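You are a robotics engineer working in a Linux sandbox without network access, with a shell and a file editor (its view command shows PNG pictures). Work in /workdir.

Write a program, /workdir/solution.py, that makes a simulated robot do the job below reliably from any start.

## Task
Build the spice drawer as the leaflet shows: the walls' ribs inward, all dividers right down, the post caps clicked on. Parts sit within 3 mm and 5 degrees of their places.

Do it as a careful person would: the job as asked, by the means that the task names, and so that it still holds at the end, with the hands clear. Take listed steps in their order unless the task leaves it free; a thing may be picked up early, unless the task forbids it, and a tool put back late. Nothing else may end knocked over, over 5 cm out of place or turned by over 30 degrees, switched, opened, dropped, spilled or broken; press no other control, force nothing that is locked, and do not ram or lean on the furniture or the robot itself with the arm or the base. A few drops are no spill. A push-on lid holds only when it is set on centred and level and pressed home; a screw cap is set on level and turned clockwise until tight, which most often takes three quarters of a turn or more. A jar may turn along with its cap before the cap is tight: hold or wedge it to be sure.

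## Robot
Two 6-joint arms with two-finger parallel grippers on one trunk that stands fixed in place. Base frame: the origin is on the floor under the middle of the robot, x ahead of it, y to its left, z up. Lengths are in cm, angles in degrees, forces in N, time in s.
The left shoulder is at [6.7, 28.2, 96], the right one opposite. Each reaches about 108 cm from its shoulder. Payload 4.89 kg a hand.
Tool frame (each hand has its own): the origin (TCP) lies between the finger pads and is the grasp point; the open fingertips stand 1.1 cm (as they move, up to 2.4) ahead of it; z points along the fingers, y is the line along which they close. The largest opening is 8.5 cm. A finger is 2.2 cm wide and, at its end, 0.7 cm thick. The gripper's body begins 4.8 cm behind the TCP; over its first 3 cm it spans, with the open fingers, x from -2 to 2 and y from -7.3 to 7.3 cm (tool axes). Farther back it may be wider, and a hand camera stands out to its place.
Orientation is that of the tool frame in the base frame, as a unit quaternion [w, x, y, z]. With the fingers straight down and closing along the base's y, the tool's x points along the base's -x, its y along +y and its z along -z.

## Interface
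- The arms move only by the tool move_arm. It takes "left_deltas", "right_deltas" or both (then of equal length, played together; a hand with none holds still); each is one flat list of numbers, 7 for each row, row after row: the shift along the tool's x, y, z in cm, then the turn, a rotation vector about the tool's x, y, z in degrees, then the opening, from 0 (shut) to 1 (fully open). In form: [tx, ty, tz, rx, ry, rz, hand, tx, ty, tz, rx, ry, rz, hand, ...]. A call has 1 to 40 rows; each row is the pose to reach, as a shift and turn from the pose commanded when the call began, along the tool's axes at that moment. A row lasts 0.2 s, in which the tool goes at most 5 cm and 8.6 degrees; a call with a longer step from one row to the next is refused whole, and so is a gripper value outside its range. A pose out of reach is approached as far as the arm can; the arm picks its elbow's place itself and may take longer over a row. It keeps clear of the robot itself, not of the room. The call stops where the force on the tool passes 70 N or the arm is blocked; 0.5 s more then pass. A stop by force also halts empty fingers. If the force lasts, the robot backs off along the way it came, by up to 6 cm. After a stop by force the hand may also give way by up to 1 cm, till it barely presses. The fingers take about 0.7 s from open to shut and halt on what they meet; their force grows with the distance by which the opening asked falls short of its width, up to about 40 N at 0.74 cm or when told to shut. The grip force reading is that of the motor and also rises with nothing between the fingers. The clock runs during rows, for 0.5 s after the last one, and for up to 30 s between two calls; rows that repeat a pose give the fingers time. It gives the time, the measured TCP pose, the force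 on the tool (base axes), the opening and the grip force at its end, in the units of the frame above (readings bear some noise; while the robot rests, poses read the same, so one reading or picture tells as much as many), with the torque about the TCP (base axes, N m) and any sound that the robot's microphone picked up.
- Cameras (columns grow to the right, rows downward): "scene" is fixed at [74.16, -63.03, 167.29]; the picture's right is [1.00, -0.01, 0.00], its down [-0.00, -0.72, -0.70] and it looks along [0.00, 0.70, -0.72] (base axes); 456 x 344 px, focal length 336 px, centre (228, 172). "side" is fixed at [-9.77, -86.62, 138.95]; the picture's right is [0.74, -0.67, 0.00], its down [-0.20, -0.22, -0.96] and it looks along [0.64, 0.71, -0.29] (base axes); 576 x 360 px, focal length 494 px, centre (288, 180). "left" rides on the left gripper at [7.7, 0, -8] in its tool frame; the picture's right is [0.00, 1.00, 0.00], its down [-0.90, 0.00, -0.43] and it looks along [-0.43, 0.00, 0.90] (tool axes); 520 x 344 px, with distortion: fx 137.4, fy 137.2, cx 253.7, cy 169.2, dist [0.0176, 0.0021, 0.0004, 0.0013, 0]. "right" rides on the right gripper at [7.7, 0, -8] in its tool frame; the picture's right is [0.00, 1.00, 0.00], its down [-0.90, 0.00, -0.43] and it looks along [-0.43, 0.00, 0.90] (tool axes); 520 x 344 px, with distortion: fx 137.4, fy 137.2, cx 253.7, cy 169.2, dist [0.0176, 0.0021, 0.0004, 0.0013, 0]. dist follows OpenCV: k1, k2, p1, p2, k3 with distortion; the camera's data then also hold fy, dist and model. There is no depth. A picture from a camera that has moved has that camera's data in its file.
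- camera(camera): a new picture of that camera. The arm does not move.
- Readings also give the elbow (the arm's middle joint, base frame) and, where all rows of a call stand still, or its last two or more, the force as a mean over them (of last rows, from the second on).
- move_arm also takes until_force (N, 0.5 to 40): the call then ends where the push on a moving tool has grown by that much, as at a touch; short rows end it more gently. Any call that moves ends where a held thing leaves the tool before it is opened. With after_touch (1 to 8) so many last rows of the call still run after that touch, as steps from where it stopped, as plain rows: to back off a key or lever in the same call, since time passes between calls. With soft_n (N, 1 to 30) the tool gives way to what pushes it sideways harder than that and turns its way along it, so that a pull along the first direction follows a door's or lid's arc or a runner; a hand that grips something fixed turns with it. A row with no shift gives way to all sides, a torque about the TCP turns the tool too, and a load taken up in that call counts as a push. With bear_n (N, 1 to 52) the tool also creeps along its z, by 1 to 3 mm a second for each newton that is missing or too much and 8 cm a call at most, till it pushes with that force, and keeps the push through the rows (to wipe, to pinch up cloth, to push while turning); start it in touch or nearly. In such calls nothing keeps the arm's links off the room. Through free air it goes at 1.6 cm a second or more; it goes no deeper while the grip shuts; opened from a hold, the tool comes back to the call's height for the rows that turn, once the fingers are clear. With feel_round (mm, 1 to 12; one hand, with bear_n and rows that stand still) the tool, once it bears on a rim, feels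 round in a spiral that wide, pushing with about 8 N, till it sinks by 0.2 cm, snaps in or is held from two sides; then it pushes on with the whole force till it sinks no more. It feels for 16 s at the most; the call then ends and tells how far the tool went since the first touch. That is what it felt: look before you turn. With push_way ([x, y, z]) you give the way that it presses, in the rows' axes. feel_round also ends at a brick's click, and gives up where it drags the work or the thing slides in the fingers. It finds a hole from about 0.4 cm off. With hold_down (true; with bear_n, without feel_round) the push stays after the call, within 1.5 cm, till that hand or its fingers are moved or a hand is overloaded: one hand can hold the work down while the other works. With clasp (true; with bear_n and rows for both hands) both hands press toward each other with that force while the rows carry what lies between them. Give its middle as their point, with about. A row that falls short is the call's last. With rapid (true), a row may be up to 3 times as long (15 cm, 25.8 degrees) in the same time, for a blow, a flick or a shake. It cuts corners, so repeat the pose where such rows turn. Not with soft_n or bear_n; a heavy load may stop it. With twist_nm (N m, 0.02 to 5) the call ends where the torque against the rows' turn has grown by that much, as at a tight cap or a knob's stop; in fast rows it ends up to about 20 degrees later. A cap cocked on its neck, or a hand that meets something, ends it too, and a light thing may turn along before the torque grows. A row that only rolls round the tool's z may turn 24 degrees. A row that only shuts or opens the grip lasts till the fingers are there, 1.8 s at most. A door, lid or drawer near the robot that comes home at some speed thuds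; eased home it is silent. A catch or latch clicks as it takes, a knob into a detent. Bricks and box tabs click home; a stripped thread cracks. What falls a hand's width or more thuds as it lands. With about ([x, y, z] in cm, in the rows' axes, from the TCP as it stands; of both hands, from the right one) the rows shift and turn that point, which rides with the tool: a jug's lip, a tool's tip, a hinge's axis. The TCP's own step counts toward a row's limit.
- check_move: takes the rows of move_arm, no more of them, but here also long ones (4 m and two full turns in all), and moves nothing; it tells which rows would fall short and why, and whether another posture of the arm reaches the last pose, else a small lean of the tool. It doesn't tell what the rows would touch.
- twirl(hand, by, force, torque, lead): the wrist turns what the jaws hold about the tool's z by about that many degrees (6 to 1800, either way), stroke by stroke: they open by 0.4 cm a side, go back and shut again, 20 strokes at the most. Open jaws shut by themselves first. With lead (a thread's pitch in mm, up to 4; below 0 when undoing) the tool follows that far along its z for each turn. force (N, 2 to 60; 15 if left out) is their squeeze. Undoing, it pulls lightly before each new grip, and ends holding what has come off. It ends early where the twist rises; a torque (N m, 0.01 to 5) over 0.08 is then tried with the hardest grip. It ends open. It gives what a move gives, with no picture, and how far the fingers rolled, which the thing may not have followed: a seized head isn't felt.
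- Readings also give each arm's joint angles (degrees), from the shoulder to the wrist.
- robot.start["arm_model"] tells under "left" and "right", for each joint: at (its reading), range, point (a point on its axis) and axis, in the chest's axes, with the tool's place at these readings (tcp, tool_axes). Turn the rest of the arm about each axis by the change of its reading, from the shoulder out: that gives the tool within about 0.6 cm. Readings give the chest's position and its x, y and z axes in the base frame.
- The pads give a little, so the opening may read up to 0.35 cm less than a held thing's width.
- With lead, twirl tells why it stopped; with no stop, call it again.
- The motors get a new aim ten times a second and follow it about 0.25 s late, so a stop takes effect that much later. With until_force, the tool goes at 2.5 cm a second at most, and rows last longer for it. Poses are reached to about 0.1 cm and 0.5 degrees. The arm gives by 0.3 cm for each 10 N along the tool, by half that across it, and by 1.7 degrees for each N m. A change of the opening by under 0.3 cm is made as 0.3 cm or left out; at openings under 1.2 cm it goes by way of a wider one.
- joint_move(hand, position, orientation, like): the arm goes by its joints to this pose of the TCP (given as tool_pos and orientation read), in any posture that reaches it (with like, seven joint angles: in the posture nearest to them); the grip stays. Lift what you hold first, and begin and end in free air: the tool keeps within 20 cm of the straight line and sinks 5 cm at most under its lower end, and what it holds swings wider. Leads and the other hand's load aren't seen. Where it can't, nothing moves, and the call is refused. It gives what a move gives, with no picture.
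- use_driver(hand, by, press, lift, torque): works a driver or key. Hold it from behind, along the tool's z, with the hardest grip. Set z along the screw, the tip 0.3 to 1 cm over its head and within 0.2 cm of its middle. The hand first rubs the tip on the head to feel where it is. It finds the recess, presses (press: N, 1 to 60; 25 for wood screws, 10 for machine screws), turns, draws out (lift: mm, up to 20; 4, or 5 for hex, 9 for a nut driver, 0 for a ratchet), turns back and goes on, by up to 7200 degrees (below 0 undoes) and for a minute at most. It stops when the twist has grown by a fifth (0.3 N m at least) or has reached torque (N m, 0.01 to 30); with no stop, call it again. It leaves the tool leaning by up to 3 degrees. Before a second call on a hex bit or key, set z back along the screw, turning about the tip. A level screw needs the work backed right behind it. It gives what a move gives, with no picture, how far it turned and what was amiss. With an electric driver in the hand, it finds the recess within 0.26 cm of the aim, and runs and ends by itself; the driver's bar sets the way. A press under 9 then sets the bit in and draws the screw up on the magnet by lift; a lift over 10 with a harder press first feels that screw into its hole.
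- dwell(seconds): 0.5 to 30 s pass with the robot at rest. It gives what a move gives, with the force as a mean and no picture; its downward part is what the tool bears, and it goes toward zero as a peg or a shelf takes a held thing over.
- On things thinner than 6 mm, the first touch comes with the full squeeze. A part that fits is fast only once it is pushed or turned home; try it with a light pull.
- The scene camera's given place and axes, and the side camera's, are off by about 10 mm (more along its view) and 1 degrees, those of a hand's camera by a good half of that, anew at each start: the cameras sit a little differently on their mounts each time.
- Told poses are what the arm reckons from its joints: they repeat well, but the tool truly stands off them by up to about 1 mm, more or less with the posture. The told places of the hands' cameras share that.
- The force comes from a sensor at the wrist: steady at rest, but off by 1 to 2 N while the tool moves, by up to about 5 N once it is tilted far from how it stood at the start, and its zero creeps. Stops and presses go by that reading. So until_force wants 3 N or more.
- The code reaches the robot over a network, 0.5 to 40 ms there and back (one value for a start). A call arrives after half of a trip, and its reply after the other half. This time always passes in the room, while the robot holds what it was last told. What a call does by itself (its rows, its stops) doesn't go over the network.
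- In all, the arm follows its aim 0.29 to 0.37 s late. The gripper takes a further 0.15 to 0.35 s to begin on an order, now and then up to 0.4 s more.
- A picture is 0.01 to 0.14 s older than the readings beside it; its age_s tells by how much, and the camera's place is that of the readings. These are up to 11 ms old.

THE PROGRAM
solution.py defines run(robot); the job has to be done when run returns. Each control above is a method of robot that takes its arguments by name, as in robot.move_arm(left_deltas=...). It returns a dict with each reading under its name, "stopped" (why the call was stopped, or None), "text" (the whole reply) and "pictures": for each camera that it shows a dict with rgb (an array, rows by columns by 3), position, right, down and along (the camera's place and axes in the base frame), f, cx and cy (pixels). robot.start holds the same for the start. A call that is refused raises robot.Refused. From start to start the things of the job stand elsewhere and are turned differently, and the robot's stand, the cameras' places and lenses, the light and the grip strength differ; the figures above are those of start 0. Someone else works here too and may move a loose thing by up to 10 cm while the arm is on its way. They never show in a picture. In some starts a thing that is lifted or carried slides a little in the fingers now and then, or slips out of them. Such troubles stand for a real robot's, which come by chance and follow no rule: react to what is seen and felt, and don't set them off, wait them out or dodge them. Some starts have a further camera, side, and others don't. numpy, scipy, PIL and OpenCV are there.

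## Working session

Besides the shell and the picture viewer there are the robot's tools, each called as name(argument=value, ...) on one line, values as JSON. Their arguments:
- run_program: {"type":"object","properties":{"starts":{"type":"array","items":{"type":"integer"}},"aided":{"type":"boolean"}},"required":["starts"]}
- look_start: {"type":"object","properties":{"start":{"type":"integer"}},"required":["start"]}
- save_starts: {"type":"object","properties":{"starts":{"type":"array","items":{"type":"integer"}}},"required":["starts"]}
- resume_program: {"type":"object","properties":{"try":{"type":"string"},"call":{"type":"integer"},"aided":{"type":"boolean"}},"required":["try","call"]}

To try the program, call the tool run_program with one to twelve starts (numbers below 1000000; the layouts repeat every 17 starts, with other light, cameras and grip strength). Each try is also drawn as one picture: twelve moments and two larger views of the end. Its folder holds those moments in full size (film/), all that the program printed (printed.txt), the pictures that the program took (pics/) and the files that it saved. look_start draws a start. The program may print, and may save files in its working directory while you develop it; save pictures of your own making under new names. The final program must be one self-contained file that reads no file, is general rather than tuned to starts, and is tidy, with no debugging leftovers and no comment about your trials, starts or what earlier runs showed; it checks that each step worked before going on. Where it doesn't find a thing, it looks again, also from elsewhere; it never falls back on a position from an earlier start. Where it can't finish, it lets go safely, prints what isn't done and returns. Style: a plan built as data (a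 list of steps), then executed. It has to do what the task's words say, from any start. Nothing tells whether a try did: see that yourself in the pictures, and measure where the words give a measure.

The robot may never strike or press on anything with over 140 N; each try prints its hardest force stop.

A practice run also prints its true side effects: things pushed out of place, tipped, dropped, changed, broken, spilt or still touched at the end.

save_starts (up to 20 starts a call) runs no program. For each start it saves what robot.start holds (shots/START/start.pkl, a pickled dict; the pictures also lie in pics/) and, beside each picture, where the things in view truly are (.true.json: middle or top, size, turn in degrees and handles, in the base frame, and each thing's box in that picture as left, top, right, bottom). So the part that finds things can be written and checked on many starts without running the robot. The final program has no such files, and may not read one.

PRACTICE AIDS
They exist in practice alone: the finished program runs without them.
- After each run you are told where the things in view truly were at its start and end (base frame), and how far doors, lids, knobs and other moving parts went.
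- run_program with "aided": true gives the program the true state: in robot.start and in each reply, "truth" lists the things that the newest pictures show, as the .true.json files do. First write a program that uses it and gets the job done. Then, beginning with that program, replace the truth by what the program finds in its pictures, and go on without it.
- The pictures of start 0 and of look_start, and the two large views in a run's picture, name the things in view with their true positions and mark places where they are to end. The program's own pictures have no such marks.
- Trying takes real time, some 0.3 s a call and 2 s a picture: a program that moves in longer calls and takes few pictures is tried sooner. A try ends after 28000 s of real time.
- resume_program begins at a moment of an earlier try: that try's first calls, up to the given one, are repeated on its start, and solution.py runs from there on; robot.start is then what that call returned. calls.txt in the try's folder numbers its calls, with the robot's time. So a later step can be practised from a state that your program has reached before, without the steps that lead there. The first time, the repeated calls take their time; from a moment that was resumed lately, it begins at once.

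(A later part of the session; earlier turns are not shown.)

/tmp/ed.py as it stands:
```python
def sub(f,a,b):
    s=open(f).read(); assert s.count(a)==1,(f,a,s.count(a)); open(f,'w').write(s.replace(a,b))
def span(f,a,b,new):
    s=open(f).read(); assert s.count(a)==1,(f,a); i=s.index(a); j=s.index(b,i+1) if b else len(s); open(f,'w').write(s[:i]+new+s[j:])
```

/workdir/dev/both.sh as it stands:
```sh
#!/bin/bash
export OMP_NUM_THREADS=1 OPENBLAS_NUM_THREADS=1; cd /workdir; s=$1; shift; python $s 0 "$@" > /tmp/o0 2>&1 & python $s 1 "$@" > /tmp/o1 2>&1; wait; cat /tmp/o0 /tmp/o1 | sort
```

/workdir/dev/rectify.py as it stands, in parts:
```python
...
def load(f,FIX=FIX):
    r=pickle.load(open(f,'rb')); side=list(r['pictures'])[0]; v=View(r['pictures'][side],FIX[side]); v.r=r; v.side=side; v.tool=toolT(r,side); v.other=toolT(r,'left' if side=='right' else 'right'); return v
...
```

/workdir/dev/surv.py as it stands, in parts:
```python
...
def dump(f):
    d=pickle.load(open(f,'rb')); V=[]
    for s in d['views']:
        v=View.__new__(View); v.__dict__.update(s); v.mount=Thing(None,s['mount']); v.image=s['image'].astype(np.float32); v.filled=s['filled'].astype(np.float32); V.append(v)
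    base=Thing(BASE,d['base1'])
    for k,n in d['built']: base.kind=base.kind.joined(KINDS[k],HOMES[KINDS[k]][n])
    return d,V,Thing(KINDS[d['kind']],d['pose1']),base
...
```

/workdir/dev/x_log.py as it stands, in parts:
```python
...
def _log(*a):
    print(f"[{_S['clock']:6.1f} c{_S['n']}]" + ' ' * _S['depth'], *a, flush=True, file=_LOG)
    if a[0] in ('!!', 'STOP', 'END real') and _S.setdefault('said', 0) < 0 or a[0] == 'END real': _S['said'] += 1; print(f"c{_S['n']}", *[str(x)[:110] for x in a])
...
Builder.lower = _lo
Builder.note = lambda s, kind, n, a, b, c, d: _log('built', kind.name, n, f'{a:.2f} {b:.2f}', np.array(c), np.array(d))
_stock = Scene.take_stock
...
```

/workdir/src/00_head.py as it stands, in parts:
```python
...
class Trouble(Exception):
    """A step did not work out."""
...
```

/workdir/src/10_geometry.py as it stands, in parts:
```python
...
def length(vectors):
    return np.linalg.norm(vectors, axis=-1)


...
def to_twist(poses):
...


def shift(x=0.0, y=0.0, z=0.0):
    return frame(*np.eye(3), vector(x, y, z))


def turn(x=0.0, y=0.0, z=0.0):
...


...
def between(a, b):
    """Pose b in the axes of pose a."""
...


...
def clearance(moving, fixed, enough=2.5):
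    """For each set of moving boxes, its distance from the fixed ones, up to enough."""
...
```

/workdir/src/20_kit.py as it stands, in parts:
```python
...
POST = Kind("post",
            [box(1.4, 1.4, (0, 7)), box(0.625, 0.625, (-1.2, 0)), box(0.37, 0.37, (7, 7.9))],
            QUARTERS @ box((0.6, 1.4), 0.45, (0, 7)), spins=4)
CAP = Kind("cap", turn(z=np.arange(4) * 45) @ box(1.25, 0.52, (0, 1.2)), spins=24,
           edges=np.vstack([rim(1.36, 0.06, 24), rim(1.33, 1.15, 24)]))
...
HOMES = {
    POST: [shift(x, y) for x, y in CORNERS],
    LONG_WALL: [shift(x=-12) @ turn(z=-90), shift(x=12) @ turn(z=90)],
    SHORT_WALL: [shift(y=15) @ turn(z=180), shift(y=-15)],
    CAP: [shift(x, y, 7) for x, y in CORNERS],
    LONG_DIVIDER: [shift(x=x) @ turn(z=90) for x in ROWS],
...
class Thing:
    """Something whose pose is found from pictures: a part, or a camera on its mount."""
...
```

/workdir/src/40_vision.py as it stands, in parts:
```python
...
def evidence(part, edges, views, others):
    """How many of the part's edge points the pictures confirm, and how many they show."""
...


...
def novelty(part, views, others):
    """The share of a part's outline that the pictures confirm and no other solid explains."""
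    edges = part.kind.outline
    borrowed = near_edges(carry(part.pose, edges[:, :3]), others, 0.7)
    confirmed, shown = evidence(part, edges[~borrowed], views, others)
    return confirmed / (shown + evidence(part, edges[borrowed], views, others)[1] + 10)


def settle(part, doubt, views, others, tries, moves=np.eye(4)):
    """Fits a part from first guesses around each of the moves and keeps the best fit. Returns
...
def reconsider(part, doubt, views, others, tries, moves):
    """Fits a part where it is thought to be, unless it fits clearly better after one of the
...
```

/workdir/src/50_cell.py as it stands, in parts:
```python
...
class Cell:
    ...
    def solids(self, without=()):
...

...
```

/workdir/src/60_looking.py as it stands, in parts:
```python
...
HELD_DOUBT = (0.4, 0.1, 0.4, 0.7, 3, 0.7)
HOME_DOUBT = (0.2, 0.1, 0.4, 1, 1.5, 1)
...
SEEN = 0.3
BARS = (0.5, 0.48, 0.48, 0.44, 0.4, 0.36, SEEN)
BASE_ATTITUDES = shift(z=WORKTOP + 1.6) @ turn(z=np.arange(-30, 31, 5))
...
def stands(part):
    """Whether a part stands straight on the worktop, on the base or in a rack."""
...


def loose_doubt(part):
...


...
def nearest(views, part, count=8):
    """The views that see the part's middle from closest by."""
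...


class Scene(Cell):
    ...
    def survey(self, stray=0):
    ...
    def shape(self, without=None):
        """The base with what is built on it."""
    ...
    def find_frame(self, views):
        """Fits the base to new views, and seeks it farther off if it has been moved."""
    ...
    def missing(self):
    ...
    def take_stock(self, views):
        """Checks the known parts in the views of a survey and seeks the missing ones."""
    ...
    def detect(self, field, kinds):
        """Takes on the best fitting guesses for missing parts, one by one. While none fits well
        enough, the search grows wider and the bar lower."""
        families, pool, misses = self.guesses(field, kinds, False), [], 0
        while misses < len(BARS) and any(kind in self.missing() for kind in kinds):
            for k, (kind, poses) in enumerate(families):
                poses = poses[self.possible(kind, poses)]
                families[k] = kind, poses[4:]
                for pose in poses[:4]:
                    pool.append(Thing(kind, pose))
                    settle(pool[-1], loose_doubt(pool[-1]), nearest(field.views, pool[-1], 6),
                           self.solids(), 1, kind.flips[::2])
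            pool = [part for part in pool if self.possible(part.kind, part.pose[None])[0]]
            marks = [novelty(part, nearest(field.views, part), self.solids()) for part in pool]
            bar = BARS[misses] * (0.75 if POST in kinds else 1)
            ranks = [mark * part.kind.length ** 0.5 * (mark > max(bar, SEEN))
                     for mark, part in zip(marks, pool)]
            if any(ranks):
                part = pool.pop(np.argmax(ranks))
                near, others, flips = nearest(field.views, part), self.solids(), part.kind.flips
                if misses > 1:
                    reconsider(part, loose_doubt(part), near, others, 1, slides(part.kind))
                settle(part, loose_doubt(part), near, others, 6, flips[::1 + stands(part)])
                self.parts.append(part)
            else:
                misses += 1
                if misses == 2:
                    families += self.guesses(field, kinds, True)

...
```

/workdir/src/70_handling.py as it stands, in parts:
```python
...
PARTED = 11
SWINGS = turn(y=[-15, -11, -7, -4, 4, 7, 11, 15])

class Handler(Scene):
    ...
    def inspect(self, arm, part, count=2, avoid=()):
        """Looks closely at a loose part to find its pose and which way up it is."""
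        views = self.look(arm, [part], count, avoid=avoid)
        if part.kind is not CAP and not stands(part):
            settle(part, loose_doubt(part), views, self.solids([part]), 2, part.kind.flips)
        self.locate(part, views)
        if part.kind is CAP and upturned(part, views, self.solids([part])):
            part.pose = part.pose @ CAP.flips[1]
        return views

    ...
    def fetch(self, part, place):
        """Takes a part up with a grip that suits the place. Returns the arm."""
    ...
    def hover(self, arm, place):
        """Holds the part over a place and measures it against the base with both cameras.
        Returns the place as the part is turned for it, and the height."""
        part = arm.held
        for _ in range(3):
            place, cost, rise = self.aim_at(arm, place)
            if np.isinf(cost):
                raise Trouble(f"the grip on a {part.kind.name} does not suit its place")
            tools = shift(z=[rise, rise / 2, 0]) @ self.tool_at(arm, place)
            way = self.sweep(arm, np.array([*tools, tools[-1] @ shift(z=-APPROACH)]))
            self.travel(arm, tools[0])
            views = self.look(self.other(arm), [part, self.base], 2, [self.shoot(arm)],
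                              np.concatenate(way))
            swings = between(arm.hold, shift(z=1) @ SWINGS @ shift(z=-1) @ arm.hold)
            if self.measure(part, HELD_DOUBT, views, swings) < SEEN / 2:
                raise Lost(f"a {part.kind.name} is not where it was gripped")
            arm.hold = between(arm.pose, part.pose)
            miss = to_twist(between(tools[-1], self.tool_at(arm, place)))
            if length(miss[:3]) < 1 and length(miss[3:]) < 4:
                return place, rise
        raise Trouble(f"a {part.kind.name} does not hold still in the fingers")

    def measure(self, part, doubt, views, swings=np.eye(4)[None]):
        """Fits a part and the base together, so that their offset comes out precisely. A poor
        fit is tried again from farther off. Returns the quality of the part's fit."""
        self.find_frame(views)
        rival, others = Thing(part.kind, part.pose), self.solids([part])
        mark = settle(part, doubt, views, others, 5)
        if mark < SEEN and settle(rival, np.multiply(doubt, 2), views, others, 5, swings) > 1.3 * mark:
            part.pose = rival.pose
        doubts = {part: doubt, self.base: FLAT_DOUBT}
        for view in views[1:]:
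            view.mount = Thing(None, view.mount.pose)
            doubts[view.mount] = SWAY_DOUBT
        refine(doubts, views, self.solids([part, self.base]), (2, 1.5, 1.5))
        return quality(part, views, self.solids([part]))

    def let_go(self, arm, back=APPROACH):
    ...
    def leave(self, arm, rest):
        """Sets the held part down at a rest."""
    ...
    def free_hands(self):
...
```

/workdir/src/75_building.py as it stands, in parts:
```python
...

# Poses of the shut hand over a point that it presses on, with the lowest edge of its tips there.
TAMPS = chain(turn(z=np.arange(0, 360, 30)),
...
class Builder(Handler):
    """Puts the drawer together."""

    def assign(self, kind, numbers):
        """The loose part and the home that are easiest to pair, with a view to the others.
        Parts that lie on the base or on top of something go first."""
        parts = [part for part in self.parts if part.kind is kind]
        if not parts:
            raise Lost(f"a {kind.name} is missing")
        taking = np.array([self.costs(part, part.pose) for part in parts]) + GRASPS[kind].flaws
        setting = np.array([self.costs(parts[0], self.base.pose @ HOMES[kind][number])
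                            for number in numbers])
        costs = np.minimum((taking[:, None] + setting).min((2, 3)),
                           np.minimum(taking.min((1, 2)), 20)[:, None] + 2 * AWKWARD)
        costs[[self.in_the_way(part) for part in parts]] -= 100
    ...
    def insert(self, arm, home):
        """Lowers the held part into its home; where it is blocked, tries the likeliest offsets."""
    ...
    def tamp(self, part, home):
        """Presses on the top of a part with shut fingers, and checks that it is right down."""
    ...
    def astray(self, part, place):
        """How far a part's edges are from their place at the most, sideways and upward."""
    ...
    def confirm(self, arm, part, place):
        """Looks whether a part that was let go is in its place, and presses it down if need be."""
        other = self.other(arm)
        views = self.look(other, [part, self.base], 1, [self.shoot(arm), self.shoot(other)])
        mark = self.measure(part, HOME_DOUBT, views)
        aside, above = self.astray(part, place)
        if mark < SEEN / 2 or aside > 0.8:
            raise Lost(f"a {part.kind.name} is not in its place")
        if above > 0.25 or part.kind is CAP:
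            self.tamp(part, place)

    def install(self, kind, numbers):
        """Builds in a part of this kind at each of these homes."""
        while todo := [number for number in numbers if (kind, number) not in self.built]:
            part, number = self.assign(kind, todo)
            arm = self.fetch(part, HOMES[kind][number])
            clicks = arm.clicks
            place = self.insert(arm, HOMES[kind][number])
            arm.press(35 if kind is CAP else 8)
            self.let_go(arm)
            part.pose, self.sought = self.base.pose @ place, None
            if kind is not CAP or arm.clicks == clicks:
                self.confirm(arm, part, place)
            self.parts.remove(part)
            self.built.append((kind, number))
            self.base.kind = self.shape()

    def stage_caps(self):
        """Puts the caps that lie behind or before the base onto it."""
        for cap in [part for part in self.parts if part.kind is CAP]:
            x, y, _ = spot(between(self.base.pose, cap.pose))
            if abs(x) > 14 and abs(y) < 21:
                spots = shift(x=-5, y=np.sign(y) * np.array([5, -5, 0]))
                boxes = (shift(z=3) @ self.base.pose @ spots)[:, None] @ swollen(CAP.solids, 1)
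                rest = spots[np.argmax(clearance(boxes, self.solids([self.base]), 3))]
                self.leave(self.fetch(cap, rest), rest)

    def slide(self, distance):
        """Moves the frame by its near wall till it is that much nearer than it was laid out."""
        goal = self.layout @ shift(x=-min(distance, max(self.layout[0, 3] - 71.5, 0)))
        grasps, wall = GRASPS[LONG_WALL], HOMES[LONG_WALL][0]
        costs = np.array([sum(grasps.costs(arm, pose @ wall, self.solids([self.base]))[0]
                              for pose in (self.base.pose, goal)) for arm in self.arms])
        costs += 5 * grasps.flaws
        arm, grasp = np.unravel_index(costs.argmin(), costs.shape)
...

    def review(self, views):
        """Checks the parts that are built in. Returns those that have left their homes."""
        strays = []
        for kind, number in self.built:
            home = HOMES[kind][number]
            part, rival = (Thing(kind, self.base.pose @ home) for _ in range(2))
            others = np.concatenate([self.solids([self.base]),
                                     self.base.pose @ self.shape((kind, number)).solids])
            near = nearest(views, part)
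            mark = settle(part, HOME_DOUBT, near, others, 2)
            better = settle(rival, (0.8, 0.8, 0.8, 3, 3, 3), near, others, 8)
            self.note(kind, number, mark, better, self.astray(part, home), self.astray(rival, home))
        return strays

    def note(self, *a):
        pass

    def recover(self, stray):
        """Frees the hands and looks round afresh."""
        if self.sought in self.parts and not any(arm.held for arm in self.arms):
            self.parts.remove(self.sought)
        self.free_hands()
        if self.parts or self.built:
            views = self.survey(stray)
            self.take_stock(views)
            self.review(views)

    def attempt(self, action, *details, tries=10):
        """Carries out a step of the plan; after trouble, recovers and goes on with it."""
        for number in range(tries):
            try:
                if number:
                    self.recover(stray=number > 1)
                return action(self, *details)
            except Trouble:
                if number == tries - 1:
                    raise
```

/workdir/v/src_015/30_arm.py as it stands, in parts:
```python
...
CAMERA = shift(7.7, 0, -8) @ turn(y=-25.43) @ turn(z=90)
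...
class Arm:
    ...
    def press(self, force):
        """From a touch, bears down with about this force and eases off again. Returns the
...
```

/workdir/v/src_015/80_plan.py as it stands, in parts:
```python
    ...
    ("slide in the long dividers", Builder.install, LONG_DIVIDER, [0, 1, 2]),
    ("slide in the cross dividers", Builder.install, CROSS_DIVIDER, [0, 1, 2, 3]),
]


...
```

```bash
cd /workdir; export OMP_NUM_THREADS=1 OPENBLAS_NUM_THREADS=1; python - <<'P'
exec(open('/tmp/ed.py').read())
V='src/40_vision.py'; L='src/60_looking.py'
sub(V,'''    return confirmed / (shown + evidence(part, edges[borrowed], views, others)[1] + 10)''','''    shown += evidence(part, edges[borrowed], views, others)[1]
    return confirmed / (shown + (50 if part.kind.plate else 10))''')
sub(L,'BARS = (0.5, 0.48, 0.48, 0.44, 0.4, 0.36, SEEN)','BARS = (0.46, 0.44, 0.44, 0.4, 0.36, 0.33, SEEN)')
sub(L,"bar = BARS[misses] * (0.75 if POST in kinds else 1)","bar = BARS[misses] * (0.8 if POST in kinds else 1)")
P
cat > dev/t_tmp.py <<'P'
exec(open('/workdir/dev/mock.py').read())
for f in sorted(glob.glob('/workdir/runs/01[25]_*/m0*.pkl')):
    d=pickle.load(open(f,'rb'))
    if d['doubt']==HELD_DOUBT:
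        t=to_twist(between(d['pose'],d['pose1'])); T=d['views'][0]['told']@np.linalg.inv(CAMERA)
        if length(t[:3])>.42 or length(t[3:])>3: print(f[14:],d['kind'],t,'in tool',to_twist(between(T,d['pose1']@np.linalg.inv(d['pose'])@T)))
P
python dev/t_tmp.py
```

```text
012_start0/m0063.pkl cap [ 0.28  0.13  0.04  0.5   3.12 -0.42] in tool [-0.42 -0.13  0.09 -1.76  2.45  1.02]
012_start0/m0216.pkl long wall [-0.04 -0.17 -0.81 -0.88  0.64  0.12] in tool [-0.03 -0.07  0.81  0.88  0.64 -0.12]
012_start0/m0275.pkl long wall [-0.02  0.14  0.92  2.62  3.16 -0.14] in tool [-0.21 -0.16 -0.92 -2.62  3.15 -0.2 ]
012_start0/m0281.pkl long wall [-0.62 -0.32 -0.8  -2.68  6.8   0.2 ] in tool [-0.12 -0.02  0.83  2.69  6.8  -0.25]
012_start0/m0377.pkl long wall [-0.17 -0.02  0.6   0.67  3.16  0.4 ] in tool [-0.05  0.09 -0.57  0.45 -3.15 -0.66]
012_start0/m0398.pkl long wall [-0.39  0.03  0.05  0.38  4.83 -0.31] in tool [ 0.12  0.01 -0.01  0.41 -4.84  0.09]
012_start0/m0405.pkl long wall [-0.77 -0.04 -0.37 -1.42  9.04 -0.69] in tool [ 0.31 -0.11  0.48 -1.27 -9.05  0.85]
012_start0/m0512.pkl cap [ 0.05  0.17 -0.05  0.25  5.86 -0.41] in tool [-0.33  0.15  0.07 -0.23  5.86  0.41]
012_start0/m0519.pkl cap [-0.11 -0.24 -0.04  0.8  -3.02  0.23] in tool [ 0.26 -0.27  0.04 -0.8  -3.02 -0.13]
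012_start1/m0085.pkl cap [ 0.17 -0.01  0.   -0.45 -4.99  0.07] in tool [-0.09 -0.04  0.01 -2.09  4.1  -1.99]
012_start1/m0385.pkl long wall [ 0.47 -0.05  0.21 -0.17 -0.11  0.08] in tool [-0.5  -0.03 -0.    0.12 -0.11 -0.14]
012_start1/m0485.pkl cap [ 0.03 -0.    0.03  0.01 -3.81  0.07] in tool [ 0.15 -0.   -0.03 -0.   -3.81 -0.08]
012_start1/m0506.pkl cap [-0.22  0.   -0.07 -0.75  6.72  0.04] in tool [-0.09  0.04  0.09  0.76  6.72  0.  ]
012_start1/m0514.pkl cap [-0.01 -0.05 -0.16 -1.3   7.51  0.21] in tool [-0.34  0.01  0.19  1.29  7.51 -0.18]
012_start1/m0541.pkl cap [ 0.01 -0.02  0.06 -0.46 -3.5   0.07] in tool [ 0.16 -0.   -0.06  0.4  -3.49 -0.29]
012_start1/m0573.pkl cap [-0.16  0.06 -0.07 -0.13  3.87  0.2 ] in tool [-0.04 -0.05  0.07 -3.42 -1.82 -0.19]
012_start1/m0659.pkl cap [ 0.05  0.02 -0.07 -0.1  -3.43  0.25] in tool [ 0.09  0.1   0.07  2.39 -2.35 -0.76]
012_start12/m0137.pkl post [ 0.07  0.16 -0.44  0.28 -0.32 -0.42] in tool [-0.13 -0.03  0.44  0.33 -0.28  0.42]
012_start12/m0469.pkl cap [-0.1  -0.05 -0.03 -0.81  3.86  0.21] in tool [ 0.1   0.04  0.03  0.17 -3.94 -0.26]
012_start13/m0084.pkl cap [ 0.02  0.09  0.   -0.54 -3.21  0.07] in tool [ 0.17  0.08 -0.05 -0.3  -3.24  0.09]
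012_start13/m0372.pkl cap [-0.01 -0.1   0.14 -0.07 -3.87 -0.  ] in tool [-0.16  0.14 -0.13  0.93  3.75 -0.  ]
012_start13/m0427.pkl cap [-0.05 -0.04 -0.19 -0.1  -3.62  0.24] in tool [ 0.24 -0.03  0.17  0.08 -3.62 -0.25]
012_start14/m0064.pkl cap [ 0.14 -0.03 -0.06 -0.94  3.07  0.22] in tool [ 0.26  0.06  0.13 -0.04 -3.21 -0.24]
012_start14/m0365.pkl cap [ 0.14 -0.06 -0.04 -0.24  5.05  0.04] in tool [-0.35  0.14  0.05  2.72  4.26 -0.04]
012_start14/m0426.pkl cap [-0.11  0.02 -0.08  0.4  -3.97  0.01] in tool [ 0.31  0.    0.07 -0.4  -3.97  0.04]
012_start14/m0460.pkl cap [ 0.13  0.03 -0.12 -0.07  3.72  0.  ] in tool [-0.34 -0.05  0.08 -0.87  3.62 -0.18]
012_start2/m0116.pkl cap [ 0.04 -0.05  0.04 -0.82  3.18  0.21] in tool [ 0.18  0.11  0.01  0.89 -3.17  0.16]
012_start2/m0479.pkl cap [-0.05  0.02  0.05 -0.6   3.79  0.05] in tool [-0.13  0.02 -0.06 -0.41  3.82 -0.04]
012_start2/m0604.pkl cap [-0.22 -0.04  0.33 -0.03 -3.74 -0.  ] in tool [ 0.36 -0.04 -0.34  0.04 -3.74 -0.01]
012_start2/m0646.pkl cap [ 0.21  0.01 -0.21  0.8  -3.14  0.23] in tool [-0.07 -0.02  0.22 -0.78 -3.15 -0.16]
012_start2/m0931.pkl cap [ 0.07 -0.04  0.06  0.7   3.24  0.27] in tool [ 0.19  0.12 -0.05  1.52 -2.93 -0.4 ]
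012_start7/m0063.pkl cap [ 0.    0.02 -0.05 -0.15  4.59  0.04] in tool [ 0.14 -0.13  0.12 -1.77 -3.91 -1.64]
012_start7/m0497.pkl cap [-0.09  0.07 -0.01 -0.52  3.41  0.21] in tool [-0.07  0.1   0.01  0.51  3.41 -0.21]
012_start7/m0554.pkl cap [-0.1   0.07 -0.03 -0.52  3.3   0.21] in tool [ 0.02 -0.11  0.05 -2.09 -2.6   0.24]
012_start7/m0727.pkl cross divider [-0.17 -0.1  -0.29 -1.44  3.19 -0.04] in tool [-0.13  0.05  0.14  1.44  3.19 -0.17]
012_start9/m0186.pkl post [-0.08  0.15 -0.19  0.01  4.86  0.03] in tool [ 0.02  0.15 -0.04 -0.03  4.86  0.  ]
012_start9/m0487.pkl short wall [ 0.58  0.16 -0.66  0.32 -2.68 -0.85] in tool [ 0.27 -0.08  0.54  0.36  2.69  0.81]
012_start9/m0579.pkl short wall [ 0.22  0.03 -0.18 -0.68 -3.8   0.03] in tool [ 0.22  0.11  0.01  0.69 -3.8  -0.03]
012_start9/m0646.pkl cap [-0.13 -0.04  0.03 -0.52 -3.25  0.07] in tool [ 0.29 -0.01 -0.02  0.52 -3.25 -0.07]
012_start9/m0674.pkl cap [-0.12  0.05 -0.03 -0.69  4.55  0.2 ] in tool [ 0.11 -0.08  0.03 -0.71 -4.55 -0.12]
012_start9/m0707.pkl cap [-0.13  0.07 -0.08 -0.27  4.26  0.04] in tool [-0.1   0.09  0.09  0.27  4.26  0.02]
012_start9/m0714.pkl cap [-0.05  0.03  0.07 -0.43  5.82  0.04] in tool [-0.24  0.06 -0.07  0.42  5.82  0.04]
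012_start9/m0898.pkl cross divider [-0.15 -0.16 -0.38 -0.66  3.58 -0.44] in tool [-0.14 -0.08  0.21  0.66  3.58  0.44]
015_start100/m0391.pkl cap [-0.    0.06  0.09 -0.83 -3.7   0.08] in tool [ 0.17 -0.11 -0.09 -2.78 -2.57  0.22]
015_start100/m0414.pkl cap [ 0.03  0.03 -0.04  0.2  -3.43  0.  ] in tool [ 0.12  0.09  0.03  1.51 -3.07 -0.33]
015_start102/m0383.pkl cap [ 0.14  0.09 -0.11  0.78 -2.9  -0.44] in tool [-0.02  0.05  0.12  0.82 -2.9   0.36]
015_start102/m0431.pkl cap [-0.09  0.05 -0.05 -2.25 -2.76  0.23] in tool [-0.24  0.11  0.05  1.27  3.33 -0.23]
015_start102/m0463.pkl cap [-0.04 -0.07  0.08  9.75 10.5   0.17] in tool [  0.68  -0.13   0.03  -4.29 -13.67  -0.22]
015_start103/m0171.pkl cap [ 0.15  0.07  0.01  0.66 -3.6  -0.44] in tool [ 0.05  0.04  0.02 -0.27 -3.6   0.74]
015_start103/m0576.pkl cap [ 0.06 -0.01  0.09 -0.55 -4.68 -0.01] in tool [-0.09  0.13 -0.09  3.77  2.82  0.01]
015_start103/m0825.pkl cross divider [ 0.53 -0.03  0.02 -0.99  0.12  0.08] in tool [-0.54  0.06  0.05  0.97  0.12 -0.22]
015_start104/m0085.pkl cap [-0.    0.    0.02 -1.13  3.79  0.06] in tool [ 0.2   0.04  0.03  0.87 -3.84  0.31]
015_start105/m0437.pkl cap [-0.02  0.03 -0.06  0.    3.83 -0.41] in tool [-0.13 -0.09  0.07 -2.71  2.71  0.42]
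015_start105/m0501.pkl long divider [ 0.27  0.02 -0.03  0.   -4.86 -0.01] in tool [ 0.2   0.02  0.05  0.02 -4.86 -0.13]
015_start106/m0125.pkl cap [-0.07 -0.06  0.01 -0.98  3.2   0.21] in tool [ 0.07  0.08 -0.01  1.47 -2.96  0.6 ]
015_start107/m0490.pkl cap [ 0.04 -0.14 -0.   -0.79 -3.84  0.24] in tool [ 0.06  0.16  0.    3.5   1.76 -0.24]
015_start108/m0063.pkl cap [ 0.12 -0.05 -0.09 -0.42 -4.36  0.25] in tool [ 0.16 -0.03  0.08  0.24 -4.36 -0.42]
015_start108/m0484.pkl short wall [-0.09 -0.19 -1.   -1.16  0.34 -0.26] in tool [ 0.05 -0.04  0.98  1.16  0.34  0.26]
015_start108/m0559.pkl cap [ 0.02 -0.05 -0.03  0.88 -3.46  0.22] in tool [ 0.13  0.12  0.02  3.07 -1.74 -0.55]
015_start108/m0582.pkl cap [ 0.08 -0.06 -0.04  0.76 -3.37  0.22] in tool [ 0.09 -0.1   0.04 -0.79 -3.37 -0.05]
015_start108/m0605.pkl cap [ 0.05  0.04  0.05 -0.17 -3.54 -0.  ] in tool [-0.1   0.08 -0.04  2.99  1.91 -0.  ]
015_start108/m0629.pkl cap [-0.12  0.04  0.06 -0.33 -5.55 -0.  ] in tool [-0.24  0.29 -0.04  4.64  3.05  0.01]
015_start109/m0533.pkl cap [-0.   -0.01  0.05  0.12 -3.65  0.  ] in tool [ 0.17 -0.01 -0.04 -0.13 -3.65 -0.01]
015_start109/m0663.pkl long divider [ 0.27  0.01 -0.39  0.76  0.04 -0.21] in tool [-0.09 -0.06  0.47 -0.61  0.04  0.5 ]
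015_start110/m0063.pkl cap [-0.09 -0.11 -0.09 -0.58  5.55  0.2 ] in tool [ 0.07  0.17  0.09  1.82 -5.09  1.37]
015_start110/m0093.pkl cap [-0.09  0.01 -0.13  1.44  4.1   0.27] in tool [ 0.07 -0.    0.13 -0.49 -4.27 -0.69]
015_start110/m0100.pkl cap [ 0.2   0.08  0.    0.14 -6.26  0.01] in tool [-0.17  0.   -0.01  2.55  5.33  2.06]
015_start110/m0564.pkl cap [ 0.13  0.    0.14 -1.44  4.38  0.07] in tool [-0.28 -0.18 -0.12 -2.07  4.11 -0.06]
015_start110/m0572.pkl cap [-0.15  0.09 -0.11 -0.07 -7.27 -0.  ] in tool [ 0.28  0.4   0.14  5.18 -5.1  -0.19]
015_start110/m0578.pkl cap [ 0.07 -0.14 -0.04  0.88  3.28  0.27] in tool [-0.03 -0.29  0.05 -2.93  1.72 -0.23]
015_start111/m0413.pkl cap [-0.09 -0.04 -0.07 -0.04  5.03  0.03] in tool [ 0.12 -0.12  0.07 -4.36 -2.47  0.44]
015_start111/m0549.pkl cap [-0.11 -0.05  0.01  1.69  3.52  0.26] in tool [ 0.14  0.02 -0.01 -2.22 -3.22 -0.26]
015_start111/m0573.pkl long divider [-0.01 -0.08 -0.46  0.2   0.64  0.11] in tool [-0.06 -0.1   0.47 -0.2   0.64 -0.11]
015_start111/m0704.pkl cross divider [ 0.09  0.02 -0.28  0.01 -3.23 -0.  ] in tool [ 0.17  0.02  0.13 -0.01 -3.23  0.  ]
```

```bash
cd /workdir; export OMP_NUM_THREADS=1 OPENBLAS_NUM_THREADS=1; python - <<'P'
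exec(open('/tmp/ed.py').read())
B='src/75_building.py'; L='src/60_looking.py'; H='src/70_handling.py'
sub(H,'SWINGS = turn(y=[-15, -11, -7, -4, 4, 7, 11, 15])','''
# How a part may have slid between the fingers, in tool axes.
SLIPS = np.concatenate([shift(z=1) @ turn(y=[-16, -12, -8, -4, 4, 8, 12, 16]) @ shift(z=-1),
                        shift(x=[-1, 1, 0, 0, 0], z=[0, 0, -1, 1, 2])])''')
sub(H,'''            swings = between(arm.hold, shift(z=1) @ SWINGS @ shift(z=-1) @ arm.hold)
            if self.measure(part, HELD_DOUBT, views, swings) < SEEN / 2:''','''            if self.measure(part, HELD_DOUBT, views, between(arm.hold, SLIPS @ arm.hold)) < SEEN / 2:''')
span(H,'    def measure(self','        doubts = {part','''    def measure(self, part, doubt, views, moves):
        """Fits a part and the base together, so that their offset comes out precisely. Returns
        the quality of the part's fit."""
        self.find_frame(views)
        reconsider(part, doubt, views, self.solids([part]), 5, moves)
''')
sub(H,'''        if part.kind is not CAP and not stands(part):
            settle(part, loose_doubt(part), views, self.solids([part]), 2, part.kind.flips)
''','''        if part.kind is not CAP and not stands(part):
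            settle(part, loose_doubt(part), views, self.solids([part]), 2, part.kind.flips)
''')
sub(B,'''# Poses of the shut hand''','''# How a part may stand proud of its home.
RAISED = np.concatenate([shift(z=[0.8, 1.6, 2.5]), shift(z=0.8) @ turn(y=[-4, 4])])

# Poses of the shut hand''')
sub(B,'''    """Puts the drawer together."""
''','''    """Puts the drawer together."""

    def __init__(self, robot):
        super().__init__(robot)
        self.due = []
''')
sub(B,'mark = self.measure(part, HOME_DOUBT, views)','mark = self.measure(part, HOME_DOUBT, views, RAISED)')
span(B,'    def install(self','    def stage_caps(','''    def install(self, kind, numbers):
        """Builds in a part of this kind at each of these homes."""
        self.due += [(kind, number) for number in numbers if (kind, number) not in self.due]
        self.catch_up()

    def catch_up(self):
        """Fills the homes that are due and empty, the earliest first."""
        while todo := [home for home in self.due if home not in self.built]:
            kind = todo[0][0]
            part, number = self.assign(kind, [n for other, n in todo if other is kind])
            self.clear_home(part, HOMES[kind][number])
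            arm = self.fetch(part, HOMES[kind][number])
            clicks = arm.clicks
            place = self.insert(arm, HOMES[kind][number])
            arm.press(35 if kind is CAP else 8)
            self.let_go(arm)
            part.pose, self.sought = self.base.pose @ place, None
            if kind is not CAP or arm.clicks == clicks:
                self.confirm(arm, part, place)
            self.parts.remove(part)
            self.built.append((kind, number))
            self.base.kind = self.shape()

    def clear_home(self, part, home):
        """Moves other loose parts out of the home that this one is to go to."""
        way = shift(z=np.arange(0.5, 9, 2))[:, None] @ self.base.pose @ home @ part.kind.solids
        for other in list(self.parts):
            if other is not part and clearance(way, other.boxes).min() < 0.3:
                rests = self.rests(other)
                costs = [self.costs(other, self.base.pose @ rest).min() for rest in rests]
                self.leave(self.fetch(other, rests[np.argmin(costs)]), rests[np.argmin(costs)])

''')
span(B,'    def review(self','    def attempt(','''    def review(self, views):
        """Checks the built parts in the views of a survey. One that is out of place counts as
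        loose again. Returns the homes in which no part is seen."""
        unseen = []
        for kind, number in list(self.built):
            home = HOMES[kind][number]
            part = Thing(kind, self.base.pose @ home)
            self.base.kind = self.shape(without=(kind, number))
            mark = reconsider(part, HOME_DOUBT, nearest(views, part), self.solids(), 2, RAISED)
            aside, above = self.astray(part, home)
            self.note(kind, number, mark, aside, above)
            if mark < 0.6 * SEEN:
                unseen.append((kind, number))
            elif aside > 0.5 or above > 0.35:
                self.parts.append(part)
            else:
                continue
            self.built.remove((kind, number))
        self.base.kind = self.shape()
        return unseen

    def note(self, *a):
        pass

    def look_round(self, stray):
        """Surveys the work place and brings what is known of every part up to date. A part that
        sits loosely in its home is pressed down."""
        views = self.survey(stray)
        self.find_frame(nearest(views, self.base))
        unseen = self.review(views)
        self.take_stock(views)
        for kind, number in [home for home in self.due if home not in self.built]:
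            places = HOMES[kind][number] @ kind.spins
            sitting = [(part, place) for part in self.parts if part.kind is kind for place in places
                       if np.less(self.astray(part, place), (0.5, 1.2)).all()]
            if sitting:
                self.tamp(*sitting[0])
                self.parts.remove(sitting[0][0])
            if sitting or ((kind, number) in unseen and kind in self.missing()):
                self.built.append((kind, number))
                self.base.kind = self.shape()

    def check(self):
        """Looks the whole drawer over and mends what is amiss."""
        for stray in (0, 1, 1):
            self.free_hands()
            self.look_round(stray)
            if len(self.built) == len(self.due):
                return
            self.catch_up()
        raise Trouble("the parts do not stay in their places")

    def recover(self, stray):
        """Frees the hands and looks round afresh."""
        if self.sought in self.parts and not any(arm.held for arm in self.arms):
            self.parts.remove(self.sought)
        self.free_hands()
        if self.parts or self.built:
            self.look_round(stray)

''')
sub('src/80_plan.py','''CROSS_DIVIDER, [0, 1, 2, 3]),
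''','''CROSS_DIVIDER, [0, 1, 2, 3]),
    ("look the drawer over", Builder.check),
''')
sub('dev/x_log.py',"Builder.note = lambda s, kind, n, a, b, c, d: _log('built', kind.name, n, f'{a:.2f} {b:.2f}', np.array(c), np.array(d))","Builder.note = lambda s, kind, n, *a: _log('built', kind.name.replace(' ', '_'), n, np.array(a))")
P
cat > dev/t_tmp.py <<'P'
exec(open('/workdir/dev/mock.py').read())
for f in sorted(glob.glob('/workdir/runs/015_start10[0-5]/m0*.pkl'))[int(sys.argv[1])::2]:
    d,V,p,b=dump(f); S=np.concatenate([d['others'],b.boxes]); held=d['doubt']==HELD_DOUBT
    T=d['views'][0]['told']@np.linalg.inv(CAMERA); hold=between(T,d['pose']); r=Thing(p.kind,d['pose']); a=Thing(p.kind,d['pose']); t=time.time()
    m=settle(a,d['doubt'],V,S,5); q=settle(r,d['doubt'],V,S,1,between(hold,SLIPS@hold) if held else RAISED)
    if q>1.05*m: print(f[14:],p.kind.name,held,round(m,2),round(q,2),round(q/m,2),to_twist(between(a.pose,r.pose)),round(time.time()-t,1))
P
timeout 575 dev/both.sh dev/t_tmp.py
```

```text
015_start100/m0460.pkl cap True 0.36 0.38 1.06 [ 0.07  0.07  0.09 -3.29 -1.75 -0.27] 0.3
015_start101/m0399.pkl short wall True 0.5 0.53 1.06 [0.03 0.03 0.1  0.95 0.53 0.51] 0.5
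015_start101/m0442.pkl cap True 0.49 0.53 1.08 [ 0.    0.05  0.02  2.82 -0.34  0.44] 0.3
015_start101/m0465.pkl cap True 0.4 0.42 1.05 [ 0.   -0.03  0.03 -3.37  1.51  0.05] 0.3
015_start101/m0543.pkl cap True 0.43 0.48 1.11 [-0.   -0.02  0.07  3.28 -1.07  0.  ] 0.3
015_start101/m0567.pkl cap True 0.42 0.45 1.07 [-0.01 -0.02  0.03 -2.53  0.61 -0.27] 0.4
015_start102/m0431.pkl cap True 0.44 0.47 1.07 [-0.03 -0.03  0.01 -1.57  1.17 -0.18] 0.3
015_start102/m0463.pkl cap True 0.28 0.37 1.33 [-0.   -0.01  0.01  7.87  3.68 -0.02] 0.3
015_start102/m0675.pkl cross divider False 0.69 0.73 1.05 [ 0.04 -0.07  0.   -0.81 -0.06  0.08] 0.2
015_start104/m0405.pkl cap True 0.41 0.44 1.08 [ 0.01 -0.05 -0.01 -2.54 -0.41 -0.23] 0.3
015_start104/m0455.pkl cap True 0.39 0.43 1.1 [ 0.05 -0.09  0.1  -4.25 -2.86  0.46] 0.3
```

```bash
cd /workdir; ls; ls src dev runs | head -120; wc -l src/*; cat build.sh
```

```text
__pycache__
build.sh
dev
mont.py
pics
runs
shots
solution.py
src
start0
up.py
v
dev:
both.sh
cam.py
cases.py
geo.py
kin.py
lib0.py
lib1.py
load.py
mock.py
rectify.py
surv.py
t_base.py
t_base2.py
t_cal.py
t_cand.py
t_cap.py
t_cap2.py
t_dbg.py
t_det.py
t_false.py
t_hole.py
t_miss.py
t_mock.py
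t_mock0.py
t_mock2.py
t_plan.py
t_plan2.py
t_plan3.py
t_post.py
t_show.py
t_stock.py
t_sv.py
t_tmp.py
x_drop.py
x_exp.py
x_log.py
x_survey.py

runs:
002_start3
003_start0
004_start0
006_start0
007_start0
008_start0
009_start1
009_start3
009_start4
010_start11
010_start12
010_start13
010_start14
010_start15
010_start16
010_start2
010_start7
010_start8
010_start9
011_start0
011_start2
011_start3
011_start7
012_start0
012_start1
012_start12
012_start13
012_start14
012_start2
012_start7
012_start9
013_start13
014_start0
014_start1
014_start11
014_start12
014_start13
014_start16
014_start2
014_start3
014_start4
014_start7
014_start8
014_start9
015_start100
015_start101
015_start102
015_start103
015_start104
015_start105
015_start106
015_start107
015_start108
015_start109
015_start110
015_start111

src:
00_head.py
10_geometry.py
20_kit.py
30_arm.py
40_vision.py
50_cell.py
60_looking.py
65_grasping.py
70_handling.py
75_building.py
80_plan.py
   28 src/00_head.py
  138 src/10_geometry.py
  123 src/20_kit.py
  177 src/30_arm.py
  330 src/40_vision.py
  124 src/50_cell.py
  297 src/60_looking.py
   87 src/65_grasping.py
  241 src/70_handling.py
  267 src/75_building.py
   30 src/80_plan.py
 1842 total
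#!/bin/bash
# build.sh [dev files...]
cd /workdir; python - "$@" <<'P'
import sys,glob
fs=sorted(glob.glob('src/*.py'))+sys.argv[1:]
open('solution.py','w').write('\n\n\n'.join(open(f).read().strip('\n') for f in fs)+'\n')
P
python -m py_compile solution.py; wc -l solution.py
```

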